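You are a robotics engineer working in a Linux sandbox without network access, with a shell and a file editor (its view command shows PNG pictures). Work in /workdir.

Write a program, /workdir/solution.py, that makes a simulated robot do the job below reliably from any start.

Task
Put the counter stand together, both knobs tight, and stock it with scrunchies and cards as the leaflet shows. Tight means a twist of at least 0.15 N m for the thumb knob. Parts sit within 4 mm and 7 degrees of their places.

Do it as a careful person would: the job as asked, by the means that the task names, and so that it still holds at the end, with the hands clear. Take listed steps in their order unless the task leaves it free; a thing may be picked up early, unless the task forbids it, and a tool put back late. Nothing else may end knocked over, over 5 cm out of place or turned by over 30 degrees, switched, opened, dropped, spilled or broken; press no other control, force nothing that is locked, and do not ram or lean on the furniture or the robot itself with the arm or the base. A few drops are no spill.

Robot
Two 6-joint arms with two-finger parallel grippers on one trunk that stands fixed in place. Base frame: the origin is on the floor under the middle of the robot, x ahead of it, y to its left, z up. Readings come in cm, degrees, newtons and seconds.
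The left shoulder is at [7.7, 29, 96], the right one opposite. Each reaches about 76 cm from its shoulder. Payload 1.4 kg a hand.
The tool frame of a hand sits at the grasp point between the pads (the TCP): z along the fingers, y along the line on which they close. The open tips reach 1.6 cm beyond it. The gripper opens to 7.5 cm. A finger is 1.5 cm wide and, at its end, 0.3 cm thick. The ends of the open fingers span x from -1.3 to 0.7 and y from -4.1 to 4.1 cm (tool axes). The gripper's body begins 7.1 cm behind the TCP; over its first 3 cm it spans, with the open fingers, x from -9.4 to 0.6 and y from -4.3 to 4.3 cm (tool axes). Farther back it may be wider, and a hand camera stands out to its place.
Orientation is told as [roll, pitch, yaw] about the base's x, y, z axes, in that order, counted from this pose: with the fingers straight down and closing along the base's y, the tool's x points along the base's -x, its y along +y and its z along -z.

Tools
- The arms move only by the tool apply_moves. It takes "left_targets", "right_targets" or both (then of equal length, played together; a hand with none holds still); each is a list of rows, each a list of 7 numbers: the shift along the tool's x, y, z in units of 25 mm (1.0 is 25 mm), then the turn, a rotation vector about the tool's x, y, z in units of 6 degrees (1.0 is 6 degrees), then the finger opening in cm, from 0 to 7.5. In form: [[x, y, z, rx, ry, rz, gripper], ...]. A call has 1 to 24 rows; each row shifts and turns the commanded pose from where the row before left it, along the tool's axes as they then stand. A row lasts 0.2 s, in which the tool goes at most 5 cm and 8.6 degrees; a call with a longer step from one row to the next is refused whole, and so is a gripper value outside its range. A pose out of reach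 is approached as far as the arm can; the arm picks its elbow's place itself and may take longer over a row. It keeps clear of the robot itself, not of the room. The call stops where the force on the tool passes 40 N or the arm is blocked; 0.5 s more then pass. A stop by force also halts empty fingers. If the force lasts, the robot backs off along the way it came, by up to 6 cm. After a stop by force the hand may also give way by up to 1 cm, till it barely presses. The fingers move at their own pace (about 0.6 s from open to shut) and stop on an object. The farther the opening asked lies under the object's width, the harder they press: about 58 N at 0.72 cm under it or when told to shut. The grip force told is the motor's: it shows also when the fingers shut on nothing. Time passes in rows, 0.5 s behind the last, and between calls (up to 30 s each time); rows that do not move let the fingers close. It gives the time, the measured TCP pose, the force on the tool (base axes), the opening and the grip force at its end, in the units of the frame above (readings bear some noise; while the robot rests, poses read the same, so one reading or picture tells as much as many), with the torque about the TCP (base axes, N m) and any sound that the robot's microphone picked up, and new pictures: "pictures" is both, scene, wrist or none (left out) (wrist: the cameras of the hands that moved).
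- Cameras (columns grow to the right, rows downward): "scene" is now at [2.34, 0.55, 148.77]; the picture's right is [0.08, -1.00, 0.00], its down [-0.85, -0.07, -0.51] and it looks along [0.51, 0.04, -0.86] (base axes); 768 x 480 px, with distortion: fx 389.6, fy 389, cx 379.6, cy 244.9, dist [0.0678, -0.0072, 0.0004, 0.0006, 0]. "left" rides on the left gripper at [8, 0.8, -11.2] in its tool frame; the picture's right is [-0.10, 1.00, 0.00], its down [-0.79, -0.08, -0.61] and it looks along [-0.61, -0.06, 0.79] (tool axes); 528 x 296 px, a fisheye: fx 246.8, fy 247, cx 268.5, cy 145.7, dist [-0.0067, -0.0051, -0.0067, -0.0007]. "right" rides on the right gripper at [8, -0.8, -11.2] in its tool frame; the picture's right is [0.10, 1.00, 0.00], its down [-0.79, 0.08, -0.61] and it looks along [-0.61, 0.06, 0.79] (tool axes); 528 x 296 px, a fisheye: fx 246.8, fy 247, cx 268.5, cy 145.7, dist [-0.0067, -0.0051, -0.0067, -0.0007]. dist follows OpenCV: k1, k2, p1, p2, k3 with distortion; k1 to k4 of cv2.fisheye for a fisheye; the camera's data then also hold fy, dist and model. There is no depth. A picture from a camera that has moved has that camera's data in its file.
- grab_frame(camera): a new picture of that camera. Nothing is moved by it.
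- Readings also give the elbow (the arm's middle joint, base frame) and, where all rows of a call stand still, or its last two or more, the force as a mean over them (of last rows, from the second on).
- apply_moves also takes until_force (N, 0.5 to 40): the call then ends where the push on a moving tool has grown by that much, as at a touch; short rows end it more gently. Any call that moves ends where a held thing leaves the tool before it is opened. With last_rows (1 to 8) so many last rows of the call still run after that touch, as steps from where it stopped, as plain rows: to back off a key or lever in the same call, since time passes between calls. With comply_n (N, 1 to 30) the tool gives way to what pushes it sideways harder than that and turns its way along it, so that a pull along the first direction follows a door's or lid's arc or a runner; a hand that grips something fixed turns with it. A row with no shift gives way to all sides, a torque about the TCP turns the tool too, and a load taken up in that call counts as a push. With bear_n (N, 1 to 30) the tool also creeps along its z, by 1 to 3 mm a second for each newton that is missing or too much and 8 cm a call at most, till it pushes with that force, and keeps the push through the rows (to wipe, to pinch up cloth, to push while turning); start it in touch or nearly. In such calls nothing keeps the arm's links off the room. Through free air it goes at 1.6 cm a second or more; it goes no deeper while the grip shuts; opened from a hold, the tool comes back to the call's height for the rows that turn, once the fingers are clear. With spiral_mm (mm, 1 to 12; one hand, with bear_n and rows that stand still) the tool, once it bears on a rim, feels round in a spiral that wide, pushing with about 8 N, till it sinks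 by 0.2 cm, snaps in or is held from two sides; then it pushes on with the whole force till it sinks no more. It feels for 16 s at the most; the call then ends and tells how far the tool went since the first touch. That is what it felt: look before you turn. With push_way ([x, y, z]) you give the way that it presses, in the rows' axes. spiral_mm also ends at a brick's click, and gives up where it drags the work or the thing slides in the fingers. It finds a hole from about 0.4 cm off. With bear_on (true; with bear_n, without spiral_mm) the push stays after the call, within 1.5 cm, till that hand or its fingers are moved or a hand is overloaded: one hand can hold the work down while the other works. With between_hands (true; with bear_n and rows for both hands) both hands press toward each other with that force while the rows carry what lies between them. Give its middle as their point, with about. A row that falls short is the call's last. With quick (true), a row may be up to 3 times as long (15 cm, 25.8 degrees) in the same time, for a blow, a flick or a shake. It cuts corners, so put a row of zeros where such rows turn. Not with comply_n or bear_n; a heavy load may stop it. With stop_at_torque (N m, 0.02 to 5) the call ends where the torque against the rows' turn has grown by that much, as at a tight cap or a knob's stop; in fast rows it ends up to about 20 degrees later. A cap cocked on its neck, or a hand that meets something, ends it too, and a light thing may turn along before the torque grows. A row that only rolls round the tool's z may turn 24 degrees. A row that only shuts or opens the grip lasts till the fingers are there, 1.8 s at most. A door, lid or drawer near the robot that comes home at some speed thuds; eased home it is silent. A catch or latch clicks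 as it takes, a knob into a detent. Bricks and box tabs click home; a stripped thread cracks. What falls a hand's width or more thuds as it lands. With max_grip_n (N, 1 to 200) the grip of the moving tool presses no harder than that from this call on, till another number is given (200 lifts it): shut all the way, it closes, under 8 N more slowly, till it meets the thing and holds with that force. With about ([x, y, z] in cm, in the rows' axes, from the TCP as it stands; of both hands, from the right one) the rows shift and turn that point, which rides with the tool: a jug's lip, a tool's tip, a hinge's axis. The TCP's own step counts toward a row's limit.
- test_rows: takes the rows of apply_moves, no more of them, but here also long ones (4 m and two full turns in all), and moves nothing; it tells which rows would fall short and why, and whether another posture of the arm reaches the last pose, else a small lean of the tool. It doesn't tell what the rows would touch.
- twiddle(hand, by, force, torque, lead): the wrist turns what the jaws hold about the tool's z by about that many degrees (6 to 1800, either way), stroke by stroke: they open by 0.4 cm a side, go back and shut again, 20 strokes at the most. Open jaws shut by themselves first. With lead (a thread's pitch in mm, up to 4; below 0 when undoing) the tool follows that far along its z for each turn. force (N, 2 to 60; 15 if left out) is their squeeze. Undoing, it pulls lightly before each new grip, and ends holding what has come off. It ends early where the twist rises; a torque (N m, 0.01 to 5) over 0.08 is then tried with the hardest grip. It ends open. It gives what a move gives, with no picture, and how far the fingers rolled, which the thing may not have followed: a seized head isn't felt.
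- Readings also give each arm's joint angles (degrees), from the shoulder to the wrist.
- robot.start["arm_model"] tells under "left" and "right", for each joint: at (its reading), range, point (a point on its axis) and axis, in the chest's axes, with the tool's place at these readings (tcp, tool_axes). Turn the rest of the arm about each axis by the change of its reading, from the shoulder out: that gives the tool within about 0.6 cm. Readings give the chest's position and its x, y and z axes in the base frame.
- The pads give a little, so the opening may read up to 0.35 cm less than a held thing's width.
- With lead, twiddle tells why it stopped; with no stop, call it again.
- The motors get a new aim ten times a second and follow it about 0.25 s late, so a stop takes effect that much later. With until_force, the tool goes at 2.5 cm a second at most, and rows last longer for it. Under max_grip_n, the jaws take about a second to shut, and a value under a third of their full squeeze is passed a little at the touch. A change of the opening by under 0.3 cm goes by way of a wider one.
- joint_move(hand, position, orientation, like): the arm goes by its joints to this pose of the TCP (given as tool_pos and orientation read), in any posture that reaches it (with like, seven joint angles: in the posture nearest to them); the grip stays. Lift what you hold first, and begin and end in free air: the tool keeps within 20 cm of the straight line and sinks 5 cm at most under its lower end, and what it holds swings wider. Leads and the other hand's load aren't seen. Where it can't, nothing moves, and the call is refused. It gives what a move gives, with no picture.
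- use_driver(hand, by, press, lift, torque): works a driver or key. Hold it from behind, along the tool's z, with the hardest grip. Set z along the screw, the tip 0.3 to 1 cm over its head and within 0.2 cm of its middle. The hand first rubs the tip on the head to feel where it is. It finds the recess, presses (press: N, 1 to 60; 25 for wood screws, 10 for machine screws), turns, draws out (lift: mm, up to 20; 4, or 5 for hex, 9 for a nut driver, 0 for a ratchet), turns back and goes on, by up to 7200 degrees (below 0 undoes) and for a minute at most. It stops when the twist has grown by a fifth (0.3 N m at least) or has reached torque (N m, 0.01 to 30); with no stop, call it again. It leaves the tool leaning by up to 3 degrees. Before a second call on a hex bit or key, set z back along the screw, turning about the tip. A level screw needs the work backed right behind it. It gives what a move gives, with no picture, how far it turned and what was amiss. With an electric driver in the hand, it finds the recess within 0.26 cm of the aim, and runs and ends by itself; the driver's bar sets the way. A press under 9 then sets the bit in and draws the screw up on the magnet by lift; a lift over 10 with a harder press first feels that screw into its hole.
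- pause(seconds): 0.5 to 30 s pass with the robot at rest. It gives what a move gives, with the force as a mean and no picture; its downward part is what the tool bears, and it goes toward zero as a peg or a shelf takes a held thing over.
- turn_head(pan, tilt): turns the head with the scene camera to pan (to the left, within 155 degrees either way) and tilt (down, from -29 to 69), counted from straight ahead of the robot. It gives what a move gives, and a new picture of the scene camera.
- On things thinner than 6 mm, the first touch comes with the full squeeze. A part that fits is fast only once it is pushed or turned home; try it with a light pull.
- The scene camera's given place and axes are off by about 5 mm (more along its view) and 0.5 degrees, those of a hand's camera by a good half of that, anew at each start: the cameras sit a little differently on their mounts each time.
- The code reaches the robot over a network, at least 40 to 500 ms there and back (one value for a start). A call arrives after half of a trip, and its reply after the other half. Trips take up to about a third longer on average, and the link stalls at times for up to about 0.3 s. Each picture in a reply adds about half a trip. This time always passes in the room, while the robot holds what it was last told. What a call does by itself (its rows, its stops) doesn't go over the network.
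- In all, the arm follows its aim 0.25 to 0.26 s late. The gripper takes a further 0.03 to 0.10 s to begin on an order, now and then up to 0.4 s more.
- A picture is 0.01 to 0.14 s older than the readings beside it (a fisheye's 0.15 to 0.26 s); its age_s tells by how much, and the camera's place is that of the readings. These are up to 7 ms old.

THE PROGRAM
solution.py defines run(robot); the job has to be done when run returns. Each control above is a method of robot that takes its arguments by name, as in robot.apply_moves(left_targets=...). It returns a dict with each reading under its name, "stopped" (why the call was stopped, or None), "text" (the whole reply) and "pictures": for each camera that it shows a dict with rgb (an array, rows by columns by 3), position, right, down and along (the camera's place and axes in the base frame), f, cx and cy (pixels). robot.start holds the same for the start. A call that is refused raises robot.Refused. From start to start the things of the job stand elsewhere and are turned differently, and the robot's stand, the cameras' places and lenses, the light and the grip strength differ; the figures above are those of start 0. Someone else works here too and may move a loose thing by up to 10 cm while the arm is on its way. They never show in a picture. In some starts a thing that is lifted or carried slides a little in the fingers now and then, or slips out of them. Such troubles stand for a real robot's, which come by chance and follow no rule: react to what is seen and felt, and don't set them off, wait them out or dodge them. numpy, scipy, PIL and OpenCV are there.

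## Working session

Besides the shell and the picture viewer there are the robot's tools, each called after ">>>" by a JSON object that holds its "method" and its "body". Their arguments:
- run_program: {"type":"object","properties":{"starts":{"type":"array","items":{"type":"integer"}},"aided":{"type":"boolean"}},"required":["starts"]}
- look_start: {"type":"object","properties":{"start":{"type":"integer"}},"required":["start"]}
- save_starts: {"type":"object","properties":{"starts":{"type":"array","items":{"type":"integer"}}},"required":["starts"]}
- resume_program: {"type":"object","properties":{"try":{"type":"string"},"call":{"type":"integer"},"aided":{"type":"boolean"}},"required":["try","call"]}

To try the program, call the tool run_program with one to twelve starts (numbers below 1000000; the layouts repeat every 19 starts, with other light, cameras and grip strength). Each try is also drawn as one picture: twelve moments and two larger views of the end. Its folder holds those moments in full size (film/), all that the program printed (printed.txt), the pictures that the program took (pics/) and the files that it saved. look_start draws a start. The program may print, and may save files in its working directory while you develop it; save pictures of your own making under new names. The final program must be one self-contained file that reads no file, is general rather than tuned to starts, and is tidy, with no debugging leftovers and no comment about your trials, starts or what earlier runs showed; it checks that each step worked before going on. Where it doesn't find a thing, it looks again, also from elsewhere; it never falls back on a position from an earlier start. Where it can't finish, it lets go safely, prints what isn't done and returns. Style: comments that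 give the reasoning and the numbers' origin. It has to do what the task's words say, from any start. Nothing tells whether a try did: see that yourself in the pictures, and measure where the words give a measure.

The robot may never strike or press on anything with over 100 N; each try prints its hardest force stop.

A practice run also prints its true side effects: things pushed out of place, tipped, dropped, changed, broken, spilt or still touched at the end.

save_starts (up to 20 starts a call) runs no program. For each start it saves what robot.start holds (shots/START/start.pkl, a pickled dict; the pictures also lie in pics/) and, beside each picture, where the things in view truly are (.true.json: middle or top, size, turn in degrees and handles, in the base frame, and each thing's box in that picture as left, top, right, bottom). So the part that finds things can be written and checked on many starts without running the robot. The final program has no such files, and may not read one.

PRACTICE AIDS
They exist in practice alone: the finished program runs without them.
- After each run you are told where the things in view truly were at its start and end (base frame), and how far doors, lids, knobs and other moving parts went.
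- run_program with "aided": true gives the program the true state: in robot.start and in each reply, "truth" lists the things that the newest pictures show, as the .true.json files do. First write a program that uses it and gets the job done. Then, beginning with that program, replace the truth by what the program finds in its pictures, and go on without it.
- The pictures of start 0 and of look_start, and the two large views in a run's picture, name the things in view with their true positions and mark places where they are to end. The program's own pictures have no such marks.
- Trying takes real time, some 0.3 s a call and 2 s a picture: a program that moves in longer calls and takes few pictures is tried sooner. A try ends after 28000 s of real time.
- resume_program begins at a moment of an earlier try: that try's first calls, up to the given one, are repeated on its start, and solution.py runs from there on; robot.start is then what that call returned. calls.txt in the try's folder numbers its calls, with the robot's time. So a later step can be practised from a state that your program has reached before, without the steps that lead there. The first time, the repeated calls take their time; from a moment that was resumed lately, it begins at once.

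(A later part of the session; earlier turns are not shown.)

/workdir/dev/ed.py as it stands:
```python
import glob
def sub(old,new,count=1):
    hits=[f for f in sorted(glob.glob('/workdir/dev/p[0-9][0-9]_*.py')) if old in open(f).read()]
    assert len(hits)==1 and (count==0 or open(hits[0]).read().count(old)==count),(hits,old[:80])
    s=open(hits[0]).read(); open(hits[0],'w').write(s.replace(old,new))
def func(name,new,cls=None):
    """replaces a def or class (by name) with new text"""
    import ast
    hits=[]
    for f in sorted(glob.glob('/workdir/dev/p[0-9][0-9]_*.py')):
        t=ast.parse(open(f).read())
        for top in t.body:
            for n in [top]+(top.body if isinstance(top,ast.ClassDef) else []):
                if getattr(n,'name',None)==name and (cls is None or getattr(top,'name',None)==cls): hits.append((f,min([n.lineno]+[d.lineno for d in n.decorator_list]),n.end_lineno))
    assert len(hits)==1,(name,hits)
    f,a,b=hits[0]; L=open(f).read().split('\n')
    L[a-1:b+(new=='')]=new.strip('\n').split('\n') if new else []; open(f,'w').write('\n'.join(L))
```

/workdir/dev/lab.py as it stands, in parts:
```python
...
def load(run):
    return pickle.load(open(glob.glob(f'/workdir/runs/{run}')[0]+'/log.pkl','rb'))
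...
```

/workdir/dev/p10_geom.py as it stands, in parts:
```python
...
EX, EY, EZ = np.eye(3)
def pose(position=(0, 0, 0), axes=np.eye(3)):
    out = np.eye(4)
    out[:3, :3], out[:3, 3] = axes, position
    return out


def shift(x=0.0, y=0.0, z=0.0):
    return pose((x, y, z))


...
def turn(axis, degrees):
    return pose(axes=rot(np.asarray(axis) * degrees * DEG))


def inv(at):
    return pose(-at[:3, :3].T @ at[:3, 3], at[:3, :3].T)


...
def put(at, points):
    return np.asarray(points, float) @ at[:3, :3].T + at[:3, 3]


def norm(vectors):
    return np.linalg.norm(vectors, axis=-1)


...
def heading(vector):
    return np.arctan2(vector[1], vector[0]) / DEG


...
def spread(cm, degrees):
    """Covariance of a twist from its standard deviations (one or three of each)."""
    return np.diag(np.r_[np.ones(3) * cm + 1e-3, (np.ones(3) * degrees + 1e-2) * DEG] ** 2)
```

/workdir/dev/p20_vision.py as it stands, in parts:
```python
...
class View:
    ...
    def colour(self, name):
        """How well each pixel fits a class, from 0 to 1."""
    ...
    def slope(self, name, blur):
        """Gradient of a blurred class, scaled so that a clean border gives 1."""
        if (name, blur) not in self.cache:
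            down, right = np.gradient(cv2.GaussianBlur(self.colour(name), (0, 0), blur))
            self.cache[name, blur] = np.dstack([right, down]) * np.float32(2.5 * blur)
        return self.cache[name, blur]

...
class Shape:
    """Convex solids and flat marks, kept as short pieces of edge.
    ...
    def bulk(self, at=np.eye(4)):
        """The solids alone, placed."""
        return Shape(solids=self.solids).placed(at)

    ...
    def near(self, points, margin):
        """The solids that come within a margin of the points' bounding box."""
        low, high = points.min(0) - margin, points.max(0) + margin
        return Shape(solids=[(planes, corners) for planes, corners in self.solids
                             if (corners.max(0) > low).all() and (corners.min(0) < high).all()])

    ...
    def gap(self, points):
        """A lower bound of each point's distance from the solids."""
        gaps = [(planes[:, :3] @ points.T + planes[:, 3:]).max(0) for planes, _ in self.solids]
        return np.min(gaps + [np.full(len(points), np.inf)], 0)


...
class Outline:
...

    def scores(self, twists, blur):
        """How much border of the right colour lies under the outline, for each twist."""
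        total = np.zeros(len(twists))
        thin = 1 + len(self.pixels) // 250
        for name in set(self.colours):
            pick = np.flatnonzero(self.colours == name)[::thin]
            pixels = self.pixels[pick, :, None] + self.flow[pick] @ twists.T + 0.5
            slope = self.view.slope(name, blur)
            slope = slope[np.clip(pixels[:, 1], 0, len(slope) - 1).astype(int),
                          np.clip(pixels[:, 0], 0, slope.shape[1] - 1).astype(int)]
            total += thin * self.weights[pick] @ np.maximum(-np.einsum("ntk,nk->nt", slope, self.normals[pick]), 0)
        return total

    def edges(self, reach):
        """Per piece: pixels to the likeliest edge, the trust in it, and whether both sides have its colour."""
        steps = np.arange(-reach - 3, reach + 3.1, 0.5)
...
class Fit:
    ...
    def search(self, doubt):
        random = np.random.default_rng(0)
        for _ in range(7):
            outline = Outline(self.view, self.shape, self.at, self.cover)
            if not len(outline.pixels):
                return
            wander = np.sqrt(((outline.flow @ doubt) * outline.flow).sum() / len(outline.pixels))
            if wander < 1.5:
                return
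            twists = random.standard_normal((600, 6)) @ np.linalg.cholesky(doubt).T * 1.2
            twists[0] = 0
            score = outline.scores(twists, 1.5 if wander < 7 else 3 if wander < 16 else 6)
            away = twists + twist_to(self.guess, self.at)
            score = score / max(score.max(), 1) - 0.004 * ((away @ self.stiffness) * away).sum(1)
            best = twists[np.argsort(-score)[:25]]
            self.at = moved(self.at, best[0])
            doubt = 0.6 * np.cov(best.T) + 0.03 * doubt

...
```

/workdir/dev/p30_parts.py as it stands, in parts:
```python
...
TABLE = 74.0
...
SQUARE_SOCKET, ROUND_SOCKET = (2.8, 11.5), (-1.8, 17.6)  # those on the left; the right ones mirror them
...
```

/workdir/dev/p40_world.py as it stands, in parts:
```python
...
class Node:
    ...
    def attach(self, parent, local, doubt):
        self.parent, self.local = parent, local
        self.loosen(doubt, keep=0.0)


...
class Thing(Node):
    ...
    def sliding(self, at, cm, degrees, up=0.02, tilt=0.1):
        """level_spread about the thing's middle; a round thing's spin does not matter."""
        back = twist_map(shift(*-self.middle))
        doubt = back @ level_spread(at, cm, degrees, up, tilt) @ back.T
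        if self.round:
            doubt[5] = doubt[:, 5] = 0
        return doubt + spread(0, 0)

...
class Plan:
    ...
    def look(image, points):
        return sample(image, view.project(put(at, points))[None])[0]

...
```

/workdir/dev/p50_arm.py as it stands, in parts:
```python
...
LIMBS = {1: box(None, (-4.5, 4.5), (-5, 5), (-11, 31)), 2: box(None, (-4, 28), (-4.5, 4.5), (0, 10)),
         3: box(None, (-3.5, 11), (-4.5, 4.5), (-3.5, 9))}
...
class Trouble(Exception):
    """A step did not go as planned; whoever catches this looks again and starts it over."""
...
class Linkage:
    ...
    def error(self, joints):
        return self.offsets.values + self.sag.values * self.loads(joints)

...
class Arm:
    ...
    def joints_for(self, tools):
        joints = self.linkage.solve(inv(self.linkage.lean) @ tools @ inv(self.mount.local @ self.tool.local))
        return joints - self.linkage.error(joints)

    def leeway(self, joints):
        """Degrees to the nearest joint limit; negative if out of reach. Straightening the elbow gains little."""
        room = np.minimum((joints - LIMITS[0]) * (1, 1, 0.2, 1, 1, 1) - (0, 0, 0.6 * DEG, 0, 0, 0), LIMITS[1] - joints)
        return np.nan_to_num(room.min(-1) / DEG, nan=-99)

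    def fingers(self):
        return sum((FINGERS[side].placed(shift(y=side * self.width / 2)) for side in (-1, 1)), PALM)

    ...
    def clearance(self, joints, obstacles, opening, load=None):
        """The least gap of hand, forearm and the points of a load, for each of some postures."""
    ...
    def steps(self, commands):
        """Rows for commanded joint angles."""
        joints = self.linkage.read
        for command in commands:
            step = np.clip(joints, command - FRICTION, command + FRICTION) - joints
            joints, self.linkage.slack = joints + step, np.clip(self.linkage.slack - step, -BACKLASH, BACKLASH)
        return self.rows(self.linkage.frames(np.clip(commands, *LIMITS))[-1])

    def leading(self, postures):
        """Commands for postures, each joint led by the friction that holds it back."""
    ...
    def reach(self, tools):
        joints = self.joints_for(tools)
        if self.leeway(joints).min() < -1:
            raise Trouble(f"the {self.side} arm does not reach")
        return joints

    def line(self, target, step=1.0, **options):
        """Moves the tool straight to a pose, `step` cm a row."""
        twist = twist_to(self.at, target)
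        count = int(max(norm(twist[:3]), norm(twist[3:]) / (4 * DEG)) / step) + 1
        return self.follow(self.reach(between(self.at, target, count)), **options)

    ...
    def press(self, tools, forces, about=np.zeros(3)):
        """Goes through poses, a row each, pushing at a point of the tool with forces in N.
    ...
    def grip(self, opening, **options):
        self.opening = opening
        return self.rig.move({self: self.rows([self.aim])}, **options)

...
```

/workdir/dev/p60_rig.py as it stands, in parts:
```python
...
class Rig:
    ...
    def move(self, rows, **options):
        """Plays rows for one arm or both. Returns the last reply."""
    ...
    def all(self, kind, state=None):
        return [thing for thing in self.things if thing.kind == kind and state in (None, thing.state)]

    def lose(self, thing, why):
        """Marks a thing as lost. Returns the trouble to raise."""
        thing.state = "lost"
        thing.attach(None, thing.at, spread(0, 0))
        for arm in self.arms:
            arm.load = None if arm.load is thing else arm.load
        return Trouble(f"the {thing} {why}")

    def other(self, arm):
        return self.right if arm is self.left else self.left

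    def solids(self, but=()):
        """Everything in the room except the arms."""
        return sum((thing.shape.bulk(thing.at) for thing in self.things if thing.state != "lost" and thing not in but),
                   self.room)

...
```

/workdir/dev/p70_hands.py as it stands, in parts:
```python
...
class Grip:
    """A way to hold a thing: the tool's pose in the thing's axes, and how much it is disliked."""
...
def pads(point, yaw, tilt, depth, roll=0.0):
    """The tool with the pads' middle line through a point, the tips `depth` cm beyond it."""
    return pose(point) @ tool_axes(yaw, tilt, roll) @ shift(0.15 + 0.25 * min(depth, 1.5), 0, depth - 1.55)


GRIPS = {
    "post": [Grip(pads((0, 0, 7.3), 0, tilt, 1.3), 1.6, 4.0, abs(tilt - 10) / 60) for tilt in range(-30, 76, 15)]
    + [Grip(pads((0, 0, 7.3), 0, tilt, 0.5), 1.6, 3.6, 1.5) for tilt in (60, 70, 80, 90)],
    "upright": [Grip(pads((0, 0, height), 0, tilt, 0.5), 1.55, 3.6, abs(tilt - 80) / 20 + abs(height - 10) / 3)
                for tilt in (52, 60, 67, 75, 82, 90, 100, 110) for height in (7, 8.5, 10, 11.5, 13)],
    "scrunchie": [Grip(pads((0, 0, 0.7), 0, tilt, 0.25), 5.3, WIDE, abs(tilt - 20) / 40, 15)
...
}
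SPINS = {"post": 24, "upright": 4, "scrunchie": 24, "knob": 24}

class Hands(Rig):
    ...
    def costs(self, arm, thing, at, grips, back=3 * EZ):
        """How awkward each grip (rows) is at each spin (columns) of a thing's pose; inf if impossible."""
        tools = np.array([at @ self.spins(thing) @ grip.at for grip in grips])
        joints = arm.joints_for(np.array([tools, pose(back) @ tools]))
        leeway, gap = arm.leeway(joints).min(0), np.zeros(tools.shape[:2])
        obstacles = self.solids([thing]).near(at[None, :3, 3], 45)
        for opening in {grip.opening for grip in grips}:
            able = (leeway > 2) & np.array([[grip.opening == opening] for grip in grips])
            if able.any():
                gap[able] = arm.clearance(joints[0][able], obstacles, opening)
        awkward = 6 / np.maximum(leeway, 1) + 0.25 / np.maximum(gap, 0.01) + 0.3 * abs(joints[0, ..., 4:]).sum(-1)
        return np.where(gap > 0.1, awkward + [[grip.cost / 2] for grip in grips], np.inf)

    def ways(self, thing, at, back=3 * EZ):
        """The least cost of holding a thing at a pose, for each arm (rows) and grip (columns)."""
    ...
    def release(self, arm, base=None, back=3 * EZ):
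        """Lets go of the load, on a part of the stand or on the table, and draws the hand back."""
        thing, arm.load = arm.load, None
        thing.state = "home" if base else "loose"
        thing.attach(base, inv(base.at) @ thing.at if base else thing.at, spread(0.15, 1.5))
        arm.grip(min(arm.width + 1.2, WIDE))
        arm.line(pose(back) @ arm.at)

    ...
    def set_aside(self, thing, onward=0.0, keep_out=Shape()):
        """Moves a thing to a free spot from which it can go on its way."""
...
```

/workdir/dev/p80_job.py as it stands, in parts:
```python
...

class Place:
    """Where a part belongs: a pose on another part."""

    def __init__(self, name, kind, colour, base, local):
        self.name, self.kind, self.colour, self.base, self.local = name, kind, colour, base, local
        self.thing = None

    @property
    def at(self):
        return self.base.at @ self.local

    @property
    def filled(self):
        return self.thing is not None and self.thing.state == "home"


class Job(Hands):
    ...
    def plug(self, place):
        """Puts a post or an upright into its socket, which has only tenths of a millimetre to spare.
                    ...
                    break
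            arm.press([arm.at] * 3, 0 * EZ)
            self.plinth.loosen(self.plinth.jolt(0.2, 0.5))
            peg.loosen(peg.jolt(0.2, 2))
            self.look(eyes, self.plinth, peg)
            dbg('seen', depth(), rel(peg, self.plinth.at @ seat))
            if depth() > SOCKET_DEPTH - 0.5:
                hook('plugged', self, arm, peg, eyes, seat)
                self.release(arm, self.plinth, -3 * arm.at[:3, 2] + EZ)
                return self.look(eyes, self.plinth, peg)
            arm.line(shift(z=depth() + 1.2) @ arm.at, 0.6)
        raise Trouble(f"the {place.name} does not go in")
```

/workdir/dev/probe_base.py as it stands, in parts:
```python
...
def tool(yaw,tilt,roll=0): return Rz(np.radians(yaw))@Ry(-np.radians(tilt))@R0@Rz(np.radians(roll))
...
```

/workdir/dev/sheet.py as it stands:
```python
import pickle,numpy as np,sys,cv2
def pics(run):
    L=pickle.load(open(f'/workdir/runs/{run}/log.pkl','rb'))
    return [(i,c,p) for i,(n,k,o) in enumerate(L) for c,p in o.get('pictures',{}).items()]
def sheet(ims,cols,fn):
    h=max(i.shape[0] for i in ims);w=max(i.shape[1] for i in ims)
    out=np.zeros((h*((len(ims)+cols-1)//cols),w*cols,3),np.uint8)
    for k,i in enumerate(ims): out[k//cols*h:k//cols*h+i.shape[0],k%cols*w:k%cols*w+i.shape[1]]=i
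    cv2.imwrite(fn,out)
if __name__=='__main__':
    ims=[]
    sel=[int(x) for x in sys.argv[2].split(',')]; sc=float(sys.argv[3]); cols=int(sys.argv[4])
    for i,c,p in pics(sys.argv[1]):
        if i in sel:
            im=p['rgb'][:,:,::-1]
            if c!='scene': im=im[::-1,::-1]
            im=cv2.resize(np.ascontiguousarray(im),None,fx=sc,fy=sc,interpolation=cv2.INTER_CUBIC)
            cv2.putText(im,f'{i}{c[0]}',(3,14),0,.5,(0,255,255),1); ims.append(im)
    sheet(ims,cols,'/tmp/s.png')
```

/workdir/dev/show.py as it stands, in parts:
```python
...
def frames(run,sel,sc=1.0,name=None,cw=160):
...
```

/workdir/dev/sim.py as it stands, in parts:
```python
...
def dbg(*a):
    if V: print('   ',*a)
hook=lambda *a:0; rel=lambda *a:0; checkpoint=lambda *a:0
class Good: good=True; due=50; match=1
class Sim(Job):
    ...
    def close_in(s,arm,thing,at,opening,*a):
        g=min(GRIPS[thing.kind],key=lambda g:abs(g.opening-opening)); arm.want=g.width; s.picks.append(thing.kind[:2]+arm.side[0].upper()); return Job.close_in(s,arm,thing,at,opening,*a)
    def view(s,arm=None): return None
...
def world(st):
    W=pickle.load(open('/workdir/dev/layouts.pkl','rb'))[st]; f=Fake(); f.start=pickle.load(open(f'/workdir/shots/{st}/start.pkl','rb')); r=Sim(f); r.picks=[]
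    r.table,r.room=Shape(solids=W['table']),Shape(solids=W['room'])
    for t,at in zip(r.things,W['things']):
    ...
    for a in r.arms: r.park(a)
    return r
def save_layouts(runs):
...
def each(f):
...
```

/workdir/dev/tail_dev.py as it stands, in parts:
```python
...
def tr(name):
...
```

>>> {"method": "run_program", "body": {"starts": [2,4,5,8,11,13,18], "aided": true}}

```text
start 2: the program ran to its end; ended at 257 s after 170 calls; force stops 0; side effects: none; picture: runs/014_start2/film.png
truly, at the start (base frame, cm): stand plinth middle [58.5, 2.9, 75.3], turned -91.0 degrees; stand upright middle [34.8, 21.4, 74.8], turned 108.0 degrees; scrunchie post middle [48.4, 18.4, 78.4], turned -80.0 degrees; stand upright middle [42.7, 19.6, 74.8], turned 81.0 degrees; scrunchie post middle [49.3, 8.5, 78.4], turned -81.0 degrees; hook rail middle [43.8, -7.4, 75.3], turned -89.0 degrees; header card middle [56.9, -30.8, 77.6], turned -89.0 degrees; hang card middle [48.4, -35.1, 78.8], turned -89.0 degrees; hang card middle [41.6, -26.9, 78.8], turned -89.0 degrees; hang card middle [41.8, -35.3, 78.8], turned -89.0 degrees; hang card middle [48.2, -26.7, 78.8], turned -89.0 degrees; stand scrunchie middle [56.2, 52.5, 74.7], turned -40.0 degrees; stand scrunchie middle [38.3, 36.2, 74.7], turned -157.0 degrees; stand scrunchie middle [71.6, 34.3, 74.7], turned -112.0 degrees; stand scrunchie middle [46.5, 48.5, 74.7], turned -1.0 degrees; stand scrunchie middle [73.7, 47.8, 74.7], turned -117.0 degrees
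truly, at the end (base frame, cm): stand plinth middle [57.1, 2.9, 75.3], turned -91.0 degrees; stand upright middle [60.1, 14.4, 83.4], turned -1.0 degrees; scrunchie post middle [55.5, 20.5, 79.2], turned -82.0 degrees; stand upright middle [59.9, -8.6, 83.4], turned -1.0 degrees; scrunchie post middle [55.2, -14.7, 79.2], turned -109.0 degrees; hook rail middle [43.8, -7.4, 75.3], turned -89.0 degrees; header card middle [56.9, -30.8, 77.6], turned -89.0 degrees; hang card middle [48.4, -35.1, 78.8], turned -89.0 degrees; hang card middle [41.6, -26.9, 78.8], turned -89.0 degrees; hang card middle [41.8, -35.3, 78.8], turned -89.0 degrees; hang card middle [48.2, -26.7, 78.8], turned -89.0 degrees; stand scrunchie middle [56.2, 52.5, 74.7], turned -40.0 degrees; stand scrunchie middle [38.3, 36.2, 74.7], turned -157.0 degrees; stand scrunchie middle [71.6, 34.3, 74.7], turned -112.0 degrees; stand scrunchie middle [46.5, 48.5, 74.7], turned -1.0 degrees; stand scrunchie middle [73.7, 47.8, 74.7], turned -117.0 degrees

start 4: the program ran to its end; ended at 259 s after 156 calls; force stops 0; side effects: none; picture: runs/014_start4/film.png
truly, at the start (base frame, cm): stand plinth middle [54.0, 4.5, 75.3], turned -93.0 degrees; stand upright middle [25.3, 19.3, 74.8], turned 73.0 degrees; scrunchie post middle [43.8, 23.8, 78.4], turned -94.0 degrees; stand upright middle [31.9, 22.5, 74.8], turned 92.0 degrees; scrunchie post middle [43.1, 16.4, 78.4], turned -73.0 degrees; hook rail middle [32.2, -5.5, 75.3], turned -124.0 degrees; header card middle [59.5, -29.1, 77.6], turned -75.0 degrees; hang card middle [52.2, -35.4, 78.8], turned -75.0 degrees; hang card middle [43.7, -29.0, 78.8], turned -75.0 degrees; hang card middle [45.8, -37.1,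 78.8], turned -75.0 degrees; hang card middle [50.1, -27.3, 78.8], turned -75.0 degrees; stand scrunchie middle [63.7, 54.0, 74.7], turned -54.0 degrees; stand scrunchie middle [53.0, 43.1, 74.7], turned 10.0 degrees; stand scrunchie middle [43.6, 35.5, 74.7], turned -14.0 degrees; stand scrunchie middle [27.4, 49.1, 74.7], turned -57.0 degrees; stand scrunchie middle [55.0, 33.5, 74.7], turned -137.0 degrees
truly, at the end (base frame, cm): stand plinth middle [52.0, 4.6, 75.3], turned -93.0 degrees; stand upright middle [54.2, -7.0, 83.4], turned -3.0 degrees; scrunchie post middle [51.0, 22.3, 79.2], turned -96.0 degrees; stand upright middle [55.3, 15.9, 83.4], turned -3.0 degrees; scrunchie post middle [49.3, -12.9, 79.2], turned -103.0 degrees; hook rail middle [32.0, -5.4, 75.3], turned -123.0 degrees; header card middle [59.5, -29.1, 77.6], turned -75.0 degrees; hang card middle [52.2, -35.4, 78.8], turned -75.0 degrees; hang card middle [43.7, -29.0, 78.8], turned -75.0 degrees; hang card middle [45.8, -37.1, 78.8], turned -75.0 degrees; hang card middle [50.1, -27.3, 78.8], turned -75.0 degrees; stand scrunchie middle [63.7, 54.0, 74.7], turned -54.0 degrees; stand scrunchie middle [53.0, 43.1, 74.7], turned 10.0 degrees; stand scrunchie middle [43.6, 35.5, 74.7], turned -14.0 degrees; stand scrunchie middle [27.4, 49.1, 74.7], turned -57.0 degrees; stand scrunchie middle [55.0, 33.5, 74.7], turned -137.0 degrees

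start 5: the program ran to its end; ended at 301 s after 153 calls; force stops 0; side effects: none; picture: runs/014_start5/film.png
truly, at the start (base frame, cm): stand plinth middle [54.2, 4.9, 75.3], turned -96.0 degrees; stand upright middle [23.2, 12.3, 74.8], turned 87.0 degrees; scrunchie post middle [36.8, 21.2, 78.4], turned -127.0 degrees; stand upright middle [31.8, 16.1, 74.8], turned 88.0 degrees; scrunchie post middle [39.7, 12.5, 78.4], turned -90.0 degrees; hook rail middle [36.4, -8.2, 75.3], turned -78.0 degrees; header card middle [61.7, -34.2, 77.6], turned -99.0 degrees; hang card middle [52.4, -37.0, 78.8], turned -99.0 degrees; hang card middle [47.3, -27.6, 78.8], turned -99.0 degrees; hang card middle [45.9, -35.9, 78.8], turned -99.0 degrees; hang card middle [53.8, -28.7, 78.8], turned -99.0 degrees; stand scrunchie middle [62.7, 32.2, 74.7], turned -117.0 degrees; stand scrunchie middle [32.1, 33.9, 74.7], turned -12.0 degrees; stand scrunchie middle [52.0, 35.1, 74.7], turned 167.0 degrees; stand scrunchie middle [39.7, 52.5, 74.7], turned -103.0 degrees; stand scrunchie middle [57.8, 53.4, 74.7], turned -43.0 degrees
truly, at the end (base frame, cm): stand plinth middle [52.4, 5.1, 75.3], turned -96.0 degrees; stand upright middle [56.4, 16.2, 83.4], turned -6.0 degrees; stand upright middle [54.0, -6.7, 83.4], turned -6.0 degrees; scrunchie post middle [48.8, -12.2, 79.2], turned -108.0 degrees; hook rail middle [36.4, -8.2, 75.3], turned -78.0 degrees; header card middle [61.7, -34.2, 77.6], turned -99.0 degrees; hang card middle [52.4, -37.0, 78.8], turned -99.0 degrees; hang card middle [47.3, -27.6, 78.8], turned -99.0 degrees; hang card middle [45.9, -35.9, 78.8], turned -99.0 degrees; hang card middle [53.8, -28.7, 78.8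], turned -99.0 degrees; stand scrunchie middle [62.7, 32.2, 74.7], turned -117.0 degrees; stand scrunchie middle [39.7, 52.5, 74.7], turned -103.0 degrees; stand scrunchie middle [57.8, 53.4, 74.7], turned -43.0 degrees; stand scrunchie middle [41.0, 33.6, 74.7], turned -110.0 degrees; thumb knob middle [33.4, -26.5, 74.9], turned -39.0 degrees; thumb knob middle [24.8, -7.2, 74.9], turned 128.0 degrees

start 8: the program ran to its end; ended at 238 s after 155 calls; force stops 0; side effects: none; picture: runs/014_start8/film.png
truly, at the start (base frame, cm): stand plinth middle [51.8, -1.0, 75.3], turned -84.0 degrees; stand upright middle [23.3, 12.6, 74.8], turned 91.0 degrees; scrunchie post middle [39.6, 16.7, 78.4], turned -109.0 degrees; stand upright middle [32.9, 13.8, 74.8], turned 96.0 degrees; scrunchie post middle [41.6, 10.0, 78.4], turned -92.0 degrees; hook rail middle [33.3, -10.0, 75.3], turned -90.0 degrees; header card middle [49.6, -36.9, 77.6], turned -103.0 degrees; hang card middle [40.3, -39.1, 78.8], turned -103.0 degrees; hang card middle [35.7, -29.4, 78.8], turned -103.0 degrees; hang card middle [33.8, -37.6, 78.8], turned -103.0 degrees; hang card middle [42.1, -30.9, 78.8], turned -103.0 degrees; stand scrunchie middle [50.5, 44.7, 74.7], turned -4.0 degrees; stand scrunchie middle [29.6, 28.0, 74.7], turned 32.0 degrees; stand scrunchie middle [62.7, 29.0, 74.7], turned 112.0 degrees; stand scrunchie middle [36.1, 47.6, 74.7], turned 64.0 degrees; stand scrunchie middle [67.5, 39.9, 74.7], turned -25.0 degrees
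truly, at the end (base frame, cm): stand plinth middle [50.5, -1.1, 75.3], turned -84.0 degrees; stand upright middle [52.1, 10.6, 83.4], turned 5.0 degrees; scrunchie post middle [46.9, 16.2, 79.2], turned -103.0 degrees; stand upright middle [54.4, -12.3, 83.4], turned -84.0 degrees; scrunchie post middle [50.5, -18.8, 79.2], turned -128.0 degrees; hook rail middle [33.3, -10.0, 75.3], turned -90.0 degrees; header card middle [49.6, -36.9, 77.6], turned -103.0 degrees; hang card middle [40.3, -39.1, 78.8], turned -103.0 degrees; hang card middle [35.7, -29.4, 78.8], turned -103.0 degrees; hang card middle [33.8, -37.6, 78.8], turned -103.0 degrees; hang card middle [42.1, -30.9, 78.8], turned -103.0 degrees; stand scrunchie middle [50.5, 44.7, 74.7], turned -4.0 degrees; stand scrunchie middle [29.6, 28.0, 74.7], turned 32.0 degrees; stand scrunchie middle [62.7, 29.0, 74.7], turned 112.0 degrees; stand scrunchie middle [36.1, 47.6, 74.7], turned 64.0 degrees; stand scrunchie middle [67.5, 39.9, 74.7], turned -25.0 degrees

start 11: the program ran to its end; ended at 228 s after 154 calls; force stops 0; side effects: none; picture: runs/014_start11/film.png
truly, at the start (base frame, cm): stand plinth middle [58.8, -0.4, 75.3], turned -92.0 degrees; stand upright middle [31.7, 17.4, 74.8], turned 87.0 degrees; scrunchie post middle [45.8, 17.8, 78.4], turned -91.0 degrees; stand upright middle [38.5, 16.1, 74.8], turned 106.0 degrees; scrunchie post middle [47.7, 3.8, 78.4], turned -94.0 degrees; hook rail middle [40.6, -9.7, 75.3], turned -90.0 degrees; header card middle [57.8, -32.9, 77.6], turned -87.0 degrees; hang card middle [49.4, -37.6, 78.8], turned -87.0 degrees; hang card middle [42.3, -29.6, 78.8], turned -87.0 degrees; hang card middle [42.8, -38.0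, 78.8], turned -87.0 degrees; hang card middle [48.9, -29.2, 78.8], turned -87.0 degrees; stand scrunchie middle [39.9, 30.2, 74.7], turned 70.0 degrees; stand scrunchie middle [64.8, 26.3, 74.7], turned 3.0 degrees; stand scrunchie middle [71.3, 41.8, 74.7], turned 74.0 degrees; stand scrunchie middle [36.8, 45.5, 74.7], turned -39.0 degrees; stand scrunchie middle [54.4, 48.5, 74.7], turned -121.0 degrees
truly, at the end (base frame, cm): stand plinth middle [56.2, -0.2, 75.3], turned -92.0 degrees; stand upright middle [59.4, 11.2, 83.4], turned -2.0 degrees; scrunchie post middle [55.0, 17.5, 79.2], turned -94.0 degrees; stand upright middle [58.7, -11.7, 83.4], turned -1.0 degrees; scrunchie post middle [53.9, -17.7, 79.2], turned -123.0 degrees; hook rail middle [40.6, -9.7, 75.3], turned -90.0 degrees; header card middle [57.8, -32.9, 77.6], turned -87.0 degrees; hang card middle [49.4, -37.6, 78.8], turned -87.0 degrees; hang card middle [42.3, -29.6, 78.8], turned -87.0 degrees; hang card middle [42.8, -38.0, 78.8], turned -87.0 degrees; hang card middle [48.9, -29.2, 78.8], turned -87.0 degrees; stand scrunchie middle [39.9, 30.2, 74.7], turned 70.0 degrees; stand scrunchie middle [64.8, 26.3, 74.7], turned 3.0 degrees; stand scrunchie middle [71.3, 41.8, 74.7], turned 74.0 degrees; stand scrunchie middle [36.8, 45.5, 74.7], turned -39.0 degrees; stand scrunchie middle [54.4, 48.5, 74.7], turned -121.0 degrees

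start 13: the program ran to its end; ended at 205 s after 135 calls; force stops 0; side effects: none; picture: runs/014_start13/film.png
truly, at the start (base frame, cm): stand plinth middle [56.9, 2.8, 75.3], turned -92.0 degrees; stand upright middle [30.5, 21.2, 74.8], turned 100.0 degrees; scrunchie post middle [45.6, 24.4, 78.4], turned -59.0 degrees; stand upright middle [39.0, 22.3, 74.8], turned 95.0 degrees; scrunchie post middle [47.5, 15.3, 78.4], turned -110.0 degrees; hook rail middle [31.6, -4.8, 75.3], turned -71.0 degrees; header card middle [52.7, -30.1, 77.6], turned -95.0 degrees; hang card middle [43.7, -33.5, 78.8], turned -95.0 degrees; hang card middle [37.8, -24.6, 78.8], turned -95.0 degrees; hang card middle [37.2, -33.0, 78.8], turned -95.0 degrees; hang card middle [44.4, -25.2, 78.8], turned -95.0 degrees; stand scrunchie middle [50.4, 39.4, 74.7], turned -82.0 degrees; stand scrunchie middle [40.9, 40.2, 74.7], turned -173.0 degrees; stand scrunchie middle [67.8, 29.8, 74.7], turned 26.0 degrees; stand scrunchie middle [39.7, 52.0, 74.7], turned -35.0 degrees; stand scrunchie middle [51.1, 48.7, 74.7], turned -78.0 degrees
truly, at the end (base frame, cm): stand plinth middle [56.0, 2.9, 75.3], turned -92.0 degrees; stand upright middle [37.0, 17.4, 74.8], turned -177.0 degrees; scrunchie post middle [54.8, 20.5, 79.2], turned -76.0 degrees; stand upright middle [39.1, 22.3, 74.8], turned -123.0 degrees; scrunchie post middle [53.7, -14.7, 79.2], turned -141.0 degrees; hook rail middle [31.6, -4.8, 75.3], turned -71.0 degrees; header card middle [52.7, -30.1, 77.6], turned -95.0 degrees; hang card middle [43.7, -33.5, 78.8], turned -95.0 degrees; hang card middle [37.8, -24.6, 78.8], turned -95.0 degrees; hang card middle [37.2, -33.0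, 78.8], turned -95.0 degrees; hang card middle [44.4, -25.2, 78.8], turned -95.0 degrees; stand scrunchie middle [50.4, 39.4, 74.7], turned -82.0 degrees; stand scrunchie middle [40.9, 40.2, 74.7], turned -173.0 degrees; stand scrunchie middle [67.8, 29.8, 74.7], turned 26.0 degrees; stand scrunchie middle [39.7, 52.0, 74.7], turned -35.0 degrees; stand scrunchie middle [51.1, 48.7, 74.7], turned -78.0 degrees

start 18: the program ran to its end; ended at 304 s after 156 calls; force stops 0; side effects: none; picture: runs/014_start18/film.png
truly, at the start (base frame, cm): stand plinth middle [59.7, -0.5, 75.3], turned -89.0 degrees; stand upright middle [29.0, 10.9, 74.8], turned 78.0 degrees; scrunchie post middle [48.2, 4.2, 78.4], turned -86.0 degrees; stand upright middle [37.4, 14.8, 74.8], turned 80.0 degrees; scrunchie post middle [48.3, 8.4, 78.4], turned -86.0 degrees; hook rail middle [38.3, -10.0, 75.3], turned -90.0 degrees; header card middle [56.6, -35.6, 77.6], turned -88.0 degrees; hang card middle [48.1, -40.2, 78.8], turned -88.0 degrees; hang card middle [41.2, -32.1, 78.8], turned -88.0 degrees; hang card middle [41.5, -40.5, 78.8], turned -88.0 degrees; hang card middle [47.8, -31.8, 78.8], turned -88.0 degrees; stand scrunchie middle [37.2, 42.2, 74.7], turned 72.0 degrees; stand scrunchie middle [75.7, 35.2, 74.7], turned 23.0 degrees; stand scrunchie middle [73.0, 25.0, 74.7], turned 152.0 degrees; stand scrunchie middle [33.7, 29.9, 74.7], turned 168.0 degrees; stand scrunchie middle [63.0, 36.5, 74.7], turned -173.0 degrees
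truly, at the end (base frame, cm): stand plinth middle [57.3, -0.1, 75.3], turned -90.0 degrees; stand upright middle [60.2, 11.3, 83.4], turned 0.0 degrees; scrunchie post middle [55.5, -17.8, 79.2], turned -116.0 degrees; stand upright middle [60.1, -11.6, 83.4], turned 0.0 degrees; scrunchie post middle [55.6, 17.4, 79.2], turned -71.0 degrees; hook rail middle [38.3, -10.0, 75.3], turned -90.0 degrees; header card middle [56.6, -35.6, 77.6], turned -88.0 degrees; hang card middle [48.1, -40.2, 78.8], turned -88.0 degrees; hang card middle [41.2, -32.1, 78.8], turned -88.0 degrees; hang card middle [41.5, -40.5, 78.8], turned -88.0 degrees; hang card middle [47.8, -31.8, 78.8], turned -88.0 degrees; stand scrunchie middle [37.2, 42.2, 74.7], turned 72.0 degrees; stand scrunchie middle [75.7, 35.2, 74.7], turned 23.0 degrees; stand scrunchie middle [73.0, 25.0, 74.7], turned 152.0 degrees; stand scrunchie middle [33.7, 29.9, 74.7], turned 168.0 degrees; stand scrunchie middle [63.0, 36.5, 74.7], turned -173.0 degrees
```

```bash
cd /workdir/runs; cut -c1-200 014_start2/debug.txt | grep -v CHECK | head -40; echo; grep -v -e CHECK 014_start13/debug.txt | tail -12 | cut -c1-220; grep -h -e TROUBLE -e '>' -e "lost \['" 014_*/debug.txt | cut -c1-150 | sort | uniq | head -20; grep -c stood 014*/debug.txt
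```

```text
[24 45s] lost []
[44 76s] stood 1.3
[45 79s] wiggled 1.92
[48 80s] seen 1.75 [-0.05 -0.03  0.05  0.45  1.48 -1.37]
[49 84s] PUSHED [-0.11 -0.08 -0.05  0.33  0.42 -0.53]
[52 86s] PULLED [-0.04 -0.03  0.59  0.27  0.61 -0.24] [([56.1, 20.5, 79.8], [75.3, 84.2], -80.0), ([49.3, 8.5, 78.4], [74.0, 82.8], -81.0)] [([58.1, 3.0, 75.3], [74.0, 76.6], -90.0)]
[58 92s] END left wood post True [ 0.01 -0.    1.   -0.02 -0.01  0.04] [([56.1, 20.5, 79.2], [74.8, 83.6], -80.0), ([49.3, 8.5, 78.4], [74.0, 82.8], -81.0)]
[79 123s] stood 1.24
[80 126s] wiggled 2.04
[83 128s] seen 1.74 [-0.05 -0.04  0.06  0.88  1.87  1.95]
[87 131s] END right wood post True [ 0.02  0.01  1.   -0.07 -0.06  0.04] [([56.0, 20.4, 79.2], [74.8, 83.6], -82.0), ([55.3, -14.7, 79.2], [74.8, 83.6], -110.0)]
[109 166s] stood 0.26
[110 169s] wiggled 0.25
[111 172s] wiggled 0.3
[112 175s] wiggled 0.41
[115 176s] seen -0.02 [ 0.4  -0.32  1.82  0.48 -1.68  0.15]
[125 189s] stood 1.37
[126 192s] wiggled 2.01
[129 194s] seen 1.72 [ 0.12 -0.2   0.08  0.88 -0.46 -0.44]
[130 197s] PUSHED [ 0.06 -0.13  0.    0.39 -0.14  0.12]
[133 199s] PULLED [ 0.09 -0.03  0.41  0.61  0.17 -0.05] [([60.2, 14.3, 83.8], [75.2, 92.4], -1.0), ([42.7, 19.6, 74.8], [74.0, 75.6], 81.0)] [([57.2, 2.9, 75.3], [74.0, 76.6], -90.0)]
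[139 205s] END left white upright False [ 0.   -0.    1.   -0.01 -0.22  0.03] [([60.1, 14.4, 83.4], [74.8, 92.0], -1.0), ([42.7, 19.6, 74.8], [74.0, 75.6], 81.0)]
[162 248s] stood 1.75
[163 251s] wiggled 2.04
[166 252s] seen 1.84 [-0.14  0.   -0.04  1.37 -0.19  0.25]
[170 256s] END right white upright False [-0.   -0.02  1.   -0.14  0.   -0.04] [([60.1, 14.4, 83.4], [74.8, 92.0], -1.0), ([59.9, -8.6, 83.4], [74.8, 92.0], -1.0)]
[170 256s] cpu 14.99

[96 151s] wiggled 0.23
[97 154s] wiggled 0.27
[98 157s] wiggled 0.3
[101 158s] seen 0.08 [ 0.48 -0.25  1.72  0.1  -0.32  0.06]
[112 173s] stood 1.66
[113 176s] wiggled 1.97
[116 177s] seen 1.85 [ 0.22 -0.02 -0.05  0.53  1.13  1.65]
[120 180s] END right wood post True [ 0.   -0.    1.    0.09  0.02  0.01] [([54.8, 20.5, 79.2], [74.8, 83.6], -76.0), ([53.7, -14.7, 79.2], [74.8, 83.6], -141.0)]
[130 195s]   > apply_moves stopped in row 7 (left hand): the held thing left the tool; the commanded pose is now the measured one
[130 195s] TROUBLE left white upright the white upright slipped out
[134 203s] TROUBLE right white upright the white upright cannot be moved
[135 203s] cpu 14.89
[130 195s]   > apply_moves stopped in row 7 (left hand): the held thing left the tool; the commanded pose is now the measured one
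[130 195s] TROUBLE left white upright the white upright slipped out
[134 203s] TROUBLE right white upright the white upright cannot be moved
[87 173s]   > apply_moves left hand out of reach, approached as far as the arm can: row 16 (row 16: the arm would meet the robot's body; short by 0.4 
014_start11/debug.txt:4
014_start13/debug.txt:4
014_start18/debug.txt:4
014_start2/debug.txt:5
014_start4/debug.txt:4
014_start5/debug.txt:4
014_start8/debug.txt:4
```

```bash
cd /workdir/dev; cat > /tmp/a.py <<'EOF'
from show import *
ims=frames('014_start2',{138,139,169,170},1)+frames('014_start13',{135},1)
log,obs=pickle.load(open('/workdir/runs/014_start2/log.pkl','rb'))
for b in obs:
    if b['n'] in (128,129,138,139,169,170) and 'upright' in b['name'] and b['due']>0: print(b['n'],b['name'],round(b['match'],2),round(b['due']),round(b['surprise']))
ims+=frames('014_start2',{106},1)
sheet(ims,3,'/tmp/s.png')
EOF
cp /tmp/a.py a_.py; python3 a_.py
```

```text
128 white upright 0.29 54 0
128 white upright 0.32 51 0
129 white upright 0.87 42 0
129 white upright 0.11 69 3
129 white upright 0.36 62 10
138 white upright 0.29 45 12
138 white upright 0.26 42 3
139 white upright 0.83 40 0
139 white upright 0.0 58 12
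139 white upright 0.09 56 4
169 white upright 0.33 43 0
169 white upright 0.42 21 3
169 white upright 0.2 49 11
169 white upright 0.42 33 5
170 white upright 0.31 26 0
170 white upright 0.16 19 1
170 white upright 0.26 80 0
170 white upright 0.1 62 1
```

View /tmp/s.png

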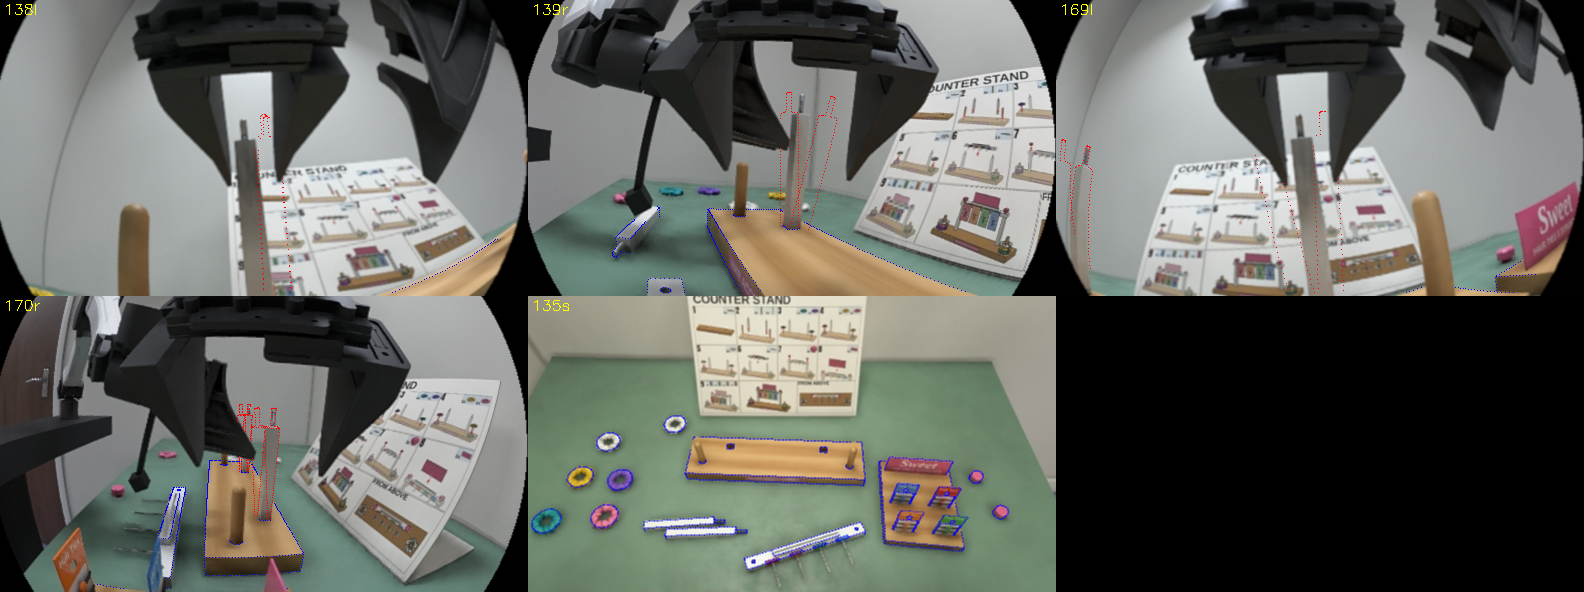

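```bash
cd /workdir/dev; python3 - <<'EOF'
from ed import *
func('scores','''
    def scores(self, twists, blur):
        """The share of the outline that lies on a border of the right colour, for each twist."""
        total = np.zeros(len(twists))
        thin = 1 + len(self.pixels) // 250
        for name in set(self.colours):
            pick = np.flatnonzero(self.colours == name)[::thin]
            pixels = (self.pixels[pick, :, None] + self.flow[pick] @ twists.T + 0.5).astype(int)
            cells = tuple(np.clip(pixels[:, 1 - i], 0, size - 1) for i, size in enumerate(self.view.light.shape))
            border, shade = (np.einsum("ntk,nk->nt", self.view.slope(image, blur)[cells], self.normals[pick])
                             for image in (name, "light"))
            # A step in brightness counts a little too: white on a white wall has nothing else.
            total += thin * self.weights[pick] @ np.maximum(-border, np.minimum(2 * abs(shade), 0.4))
        return total / max(self.weights.sum(), 3)
''')
sub('''            down, right = np.gradient(cv2.GaussianBlur(self.colour(name), (0, 0), blur))''','''            image = self.light if name == "light" else self.colour(name)
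            down, right = np.gradient(cv2.GaussianBlur(image, (0, 0), blur))''')
sub('score = score / max(score.max(), 1) - 0.004','score = score / max(score.max(), 0.4) - 0.004')
sub('''                self.release(arm, self.plinth, -3 * arm.at[:3, 2] + EZ)
                return self.look(eyes, self.plinth, peg)''','''                self.release(arm, self.plinth, -3 * arm.at[:3, 2] + EZ)
                peg.attach(self.plinth, seat, spread(0.03, 0.5))  # let go, it stands straight on its flat foot
                return''')
func('body','''
    def body(self, joints=None):
        joints = self.linkage.read if joints is None else joints
        frames = self.linkage.lean @ self.linkage.frames(joints + self.linkage.error(joints) + self.linkage.slack)
        hand = self.fingers().bulk(frames[-1] @ self.mount.local @ self.tool.local)
        return sum((limb.bulk(frames[link]) for link, limb in LIMBS.items()), hand)
''')
sub('''SPINS = {''','''for choices in GRIPS.values():  # between close neighbours the fingers open less
    choices += [Grip(grip.at, grip.width, grip.width + 0.8, grip.cost + 4, grip.force) for grip in choices]
SPINS = {''')
sub('''        obstacles = self.solids([thing]).near(at[None, :3, 3], 45)
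''','''        small = [other for other in self.things if other.state == "loose" and other.kind in ("upright", "scrunchie", "knob")]
        obstacles, firm = (self.solids([thing, *but]).near(at[None, :3, 3], 45) for but in ((), small))
''')
sub('''                gap[able] = arm.clearance(joints[0][able], obstacles, opening)
''','''                gap[able] = arm.clearance(joints[0][able], obstacles, opening)
                able &= (gap > -0.4) & (gap < 0.1)
            if able.any():  # if need be, a finger may brush a small loose thing
                brushing[able] = arm.clearance(joints[0][able], firm, opening) > 0.1
''')
sub('leeway, gap = arm.leeway(joints).min(0), np.zeros(tools.shape[:2])','leeway = arm.leeway(joints).min(0)\n        gap, brushing = np.zeros(leeway.shape), np.zeros(leeway.shape, bool)')
sub('np.where(gap > 0.1, awkward','np.where((gap > 0.1) | brushing, awkward')
EOF
cat >> p80_job.py <<'EOF'

    def handles(self, arm, post, track, tilt, swing):
        """Tool poses that hold a post from the arm's side while the plinth follows a track."""
        points = (track @ post.local @ shift(z=5))[:, :3, 3]
        return np.array([pads(point, heading(point - arm.linkage.base[:3, 3]) + swing, tilt, 0.8) for point in points])

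    def knob_reach(self, at):
        """How far the harder knob is from its arm's base, with the plinth at a pose."""
        return max(norm((put(at, (SQUARE_SOCKET[0], arm.sign * SQUARE_SOCKET[1], 0)) - arm.linkage.base[:3, 3])[:2])
                   for arm in self.arms)

    def find_track(self):
        """Poses that lead the plinth to the work spot, past the rack and over few loose things."""
        loose = [thing for thing in self.things[2:] if thing.state == "loose" and not thing.parent]
        firm = self.solids(loose + [thing for thing in self.things if self.plinth in (thing, thing.parent)])
        skins = [put(thing.at, thing.skin) * (1, 1, 0) + (0, 0, TABLE + 1) for thing in loose]
        start = np.r_[self.plinth.at[:2, 3], heading(self.plinth.at[:, 0])]
        rim = self.plinth.skin[self.plinth.skin[:, 2] < 1] + EZ
        least = min(firm.gap(put(self.plinth.at, rim)).min() - 0.2, 2)
        legs = {}

        def leg(a, b):
            if (a, b) not in legs:
                count = int(max(norm(np.subtract(a, b)[:2]) / 0.8, abs(a[2] - b[2]) / 2.5)) + 1
                track = np.array([shift(x, y, TABLE) @ turn(EZ, yaw) for x, y, yaw in np.linspace(a, b, count + 1)[1:]])
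                swept = sum((self.plinth.shape.bulk(at) for at in track[::-3]), Shape())
                clear = firm.gap(np.concatenate([put(at, rim) for at in track[::-2]])).min() > least
                legs[a, b] = track, swept, {thing for thing, skin in zip(loose, skins) if clear and swept.gap(skin).min() < 2}, clear
            return legs[a, b]

        options = []
        reversed_ = abs(start[2]) > 45
        for goal in itertools.product((36, 38, 40), range(-4, 9, 2)):
            if self.knob_reach(shift(*goal)) > KNOB_REACH - 1.5:
                continue
            pivots = itertools.product((43, 46), range(-9, 16, 3)) if reversed_ else [goal, (start[0], goal[1]), (goal[0], start[1])]
            for pivot, yaw in itertools.product(pivots, (-360, 0, 360)):
                if abs(yaw - start[2]) < 200:
                    stops = [tuple(start), (*pivot, start[2]), (*pivot, yaw), (*goal, yaw)]
                    tracks, swept, hit, clear = zip(*map(leg, stops, stops[1:]))
                    if all(clear):
                        track, hit = np.concatenate(tracks), set().union(*hit)
                        cost = norm(np.subtract(goal, WORK_SPOT)) + 4 * len(hit) + 0.1 * len(track)
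                        options.append((cost, track, sum(swept, Shape()), [thing for thing in loose if thing in hit]))
        if not options:
            raise Trouble("no room to draw the plinth near")
        return min(options, key=lambda option: option[0])[1:]

    def haul(self, track):
        """Slides the plinth along a track by its two posts, as far as one hold allows."""
        posts = [place.thing for place in self.places[:2]]
        stand = [thing for thing in self.things if self.plinth in (thing, thing.parent)]
        room, sparse = self.solids(stand), range(0, len(track), 3)
        moving = sum((thing.shape.bulk(inv(self.plinth.at) @ thing.at) for thing in stand if thing not in posts), Shape())

        def hold(arm, post):
            options = []
            for tilt, swing in itertools.product(range(0, 61, 10), (-25, 0, 25)):
                tools = self.handles(arm, post, track, tilt, swing)
                joints = arm.joints_for(np.array([tools, shift(z=5) @ tools]))
                fine = (arm.leeway(joints).min(0) > 2).cumprod().astype(bool)
                if fine.any():
                    fine[fine] = arm.clearance(joints[0, fine], room, 3.6) > 0.7
                    for i in sparse:
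                        fine[i] = fine[i] and arm.clearance(joints[0, i:i + 1], moving.bulk(track[i]), 3.6)[0] > 0.7
                options.append((fine.cumprod().sum(), -abs(tilt - 25) - abs(swing), arm, post, tilt, swing, joints[0]))
            return max(options, key=lambda option: option[:2])

        options = []
        for order in (posts, posts[::-1]):
            holds = [hold(arm, post) for arm, post in zip(self.arms, order)]
            count = min(holds[0][0], holds[1][0])
            count = next((max(i - 2, 0) for i in range(0, count, 3)
                          if self.left.clearance(holds[0][-1][i:i + 1], self.right.body(holds[1][-1][i]), 3.6)[0] < 4), count)
            options.append((count, [option[2:6] for option in holds]))
        count, holds = max(options, key=lambda option: option[0])
        dbg('haul', count, len(track), [h[2:] for h in holds])
        if count < min(len(track), 3):
            raise Trouble("the hands cannot take the plinth by its posts")
        for arm, post, *style in holds:
            self.close_in(arm, post, inv(post.at) @ self.handles(arm, post, self.plinth.at[None], *style)[0], 3.6)
        for arm in self.arms:
            arm.grip(0, max_grip_n=8)  # lightly, so that the posts can turn between the pads
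        self.move({arm: arm.steps(arm.leading(arm.reach(self.handles(arm, post, track[:count], *style))))
                   for arm, post, *style in holds})
        # The plinth is where the two hands have got to.
        ends = {post: put(arm.at, inv(pads((0, 0, 0), 0, 0, 0.8))[:3, 3]) for arm, post, *_ in holds}
        left, right = (ends[post] for post in posts)
        at = shift(*(left + right)[:2] / 2, TABLE) @ turn(EZ, heading(left - right) - 90) @ shift(-ROUND_SOCKET[0])
        dbg('hauled', at[:2, 3], heading(at[:, 0]), track[count - 1][:2, 3], heading(track[count - 1][:, 0]), left[2], right[2])
        self.plinth.attach(None, at, self.plinth.sliding(at, 0.6, 1.5))
        for arm in self.arms:
            arm.press([arm.at] * 2, 0 * EZ)
            arm.grip(3.6)
        for arm in self.arms:
            arm.line(shift(z=5) @ arm.at)
        if not self.look(self.arms, self.plinth):
            raise self.lose(self.plinth, "did not follow the hands")
        dbg('seen', self.plinth.at[:2, 3], heading(self.plinth.at[:, 0]), tr('plinth'), tr('post'))

    def draw_near(self):
        """The knobs are turned from straight above, which the arms can do only close to the robot."""
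        for _ in range(15):
            if self.knob_reach(self.plinth.at) < KNOB_REACH and abs(heading(self.plinth.at[:, 0])) < 6:
                return
            track, swept, in_the_way = self.find_track()
            if in_the_way:
                self.set_aside(in_the_way[0], keep_out=swept)
            else:
                self.haul(track)
        raise Trouble("the plinth does not come near")
EOF
python3 - <<'EOF'
from ed import *
sub('''class Place:''','''KNOB_REACH = 44.0  # cm from an arm's base, fingers straight down at the height of the knobs
WORK_SPOT = (39, 2)


class Place:''')
EOF
sed -i 's/^hook=lambda/tr=hook=lambda/' sim.py
cat > s1.py <<'EOF'
from sim import *
def f(st):
    r=world(st); t=time.time(); out=[]
    try:
        for p in r.places[:4]: r.plug(p)
        r.picks=[]; r.draw_near()
    except Trouble as e: out.append(f'{e}')
    return round(time.time()-t),' '.join(r.picks),r.plinth.at[:2,3].round().tolist(),out
if __name__=='__main__': each(f)
EOF
export OMP_NUM_THREADS=1; python3 -c "
from sim import *
save_layouts(['014_start%d'%s for s in (2,4,5,8,11,13,18)])"; python3 s1.py 2>&1 | tail -22
```

```text
0 (7, 'raR knL poL poR poL poR', [43.0, -6.0], ['the hands cannot take the plinth by its posts'])
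1 (4, 'raR scL knR poL poR', [40.0, 2.0], [])
2 (4, 'raR knL poL poR', [40.0, 2.0], [])
3 (5, 'raR poL poR', [40.0, 2.0], [])
4 (4, 'raR poL poR', [40.0, 2.0], [])
5 (5, 'raR poL poR', [40.0, 2.0], [])
6 (5, 'raR poL poR', [39.0, 5.0], [])
7 (7, 'raR', [64.0, -1.0], ['no free way for the right arm'])
8 (5, 'raR knR poL poR', [40.0, 2.0], [])
9 (5, 'raR scL poL poR', [41.0, 4.0], ['the hands cannot take the plinth by its posts'])
10 (9, 'raR knR poL poR poL poR', [43.0, 3.0], ['the hands cannot take the plinth by its posts'])
11 (5, 'raR poL poR', [40.0, 2.0], [])
12 (5, 'raR knL poL poR', [40.0, 2.0], [])
13 (5, 'raL poL poR', [40.0, 4.0], [])
14 (5, 'raR poL poR', [38.0, 4.0], [])
15 (7, 'raR scL knR knR poL poR', [41.0, 5.0], ['the hands cannot take the plinth by its posts'])
16 (7, 'raR scL poL poR', [40.0, 2.0], [])
17 (6, 'raR poL poR', [36.0, 6.0], [])
18 (5, 'raR knL poL poR', [40.0, 2.0], [])
```

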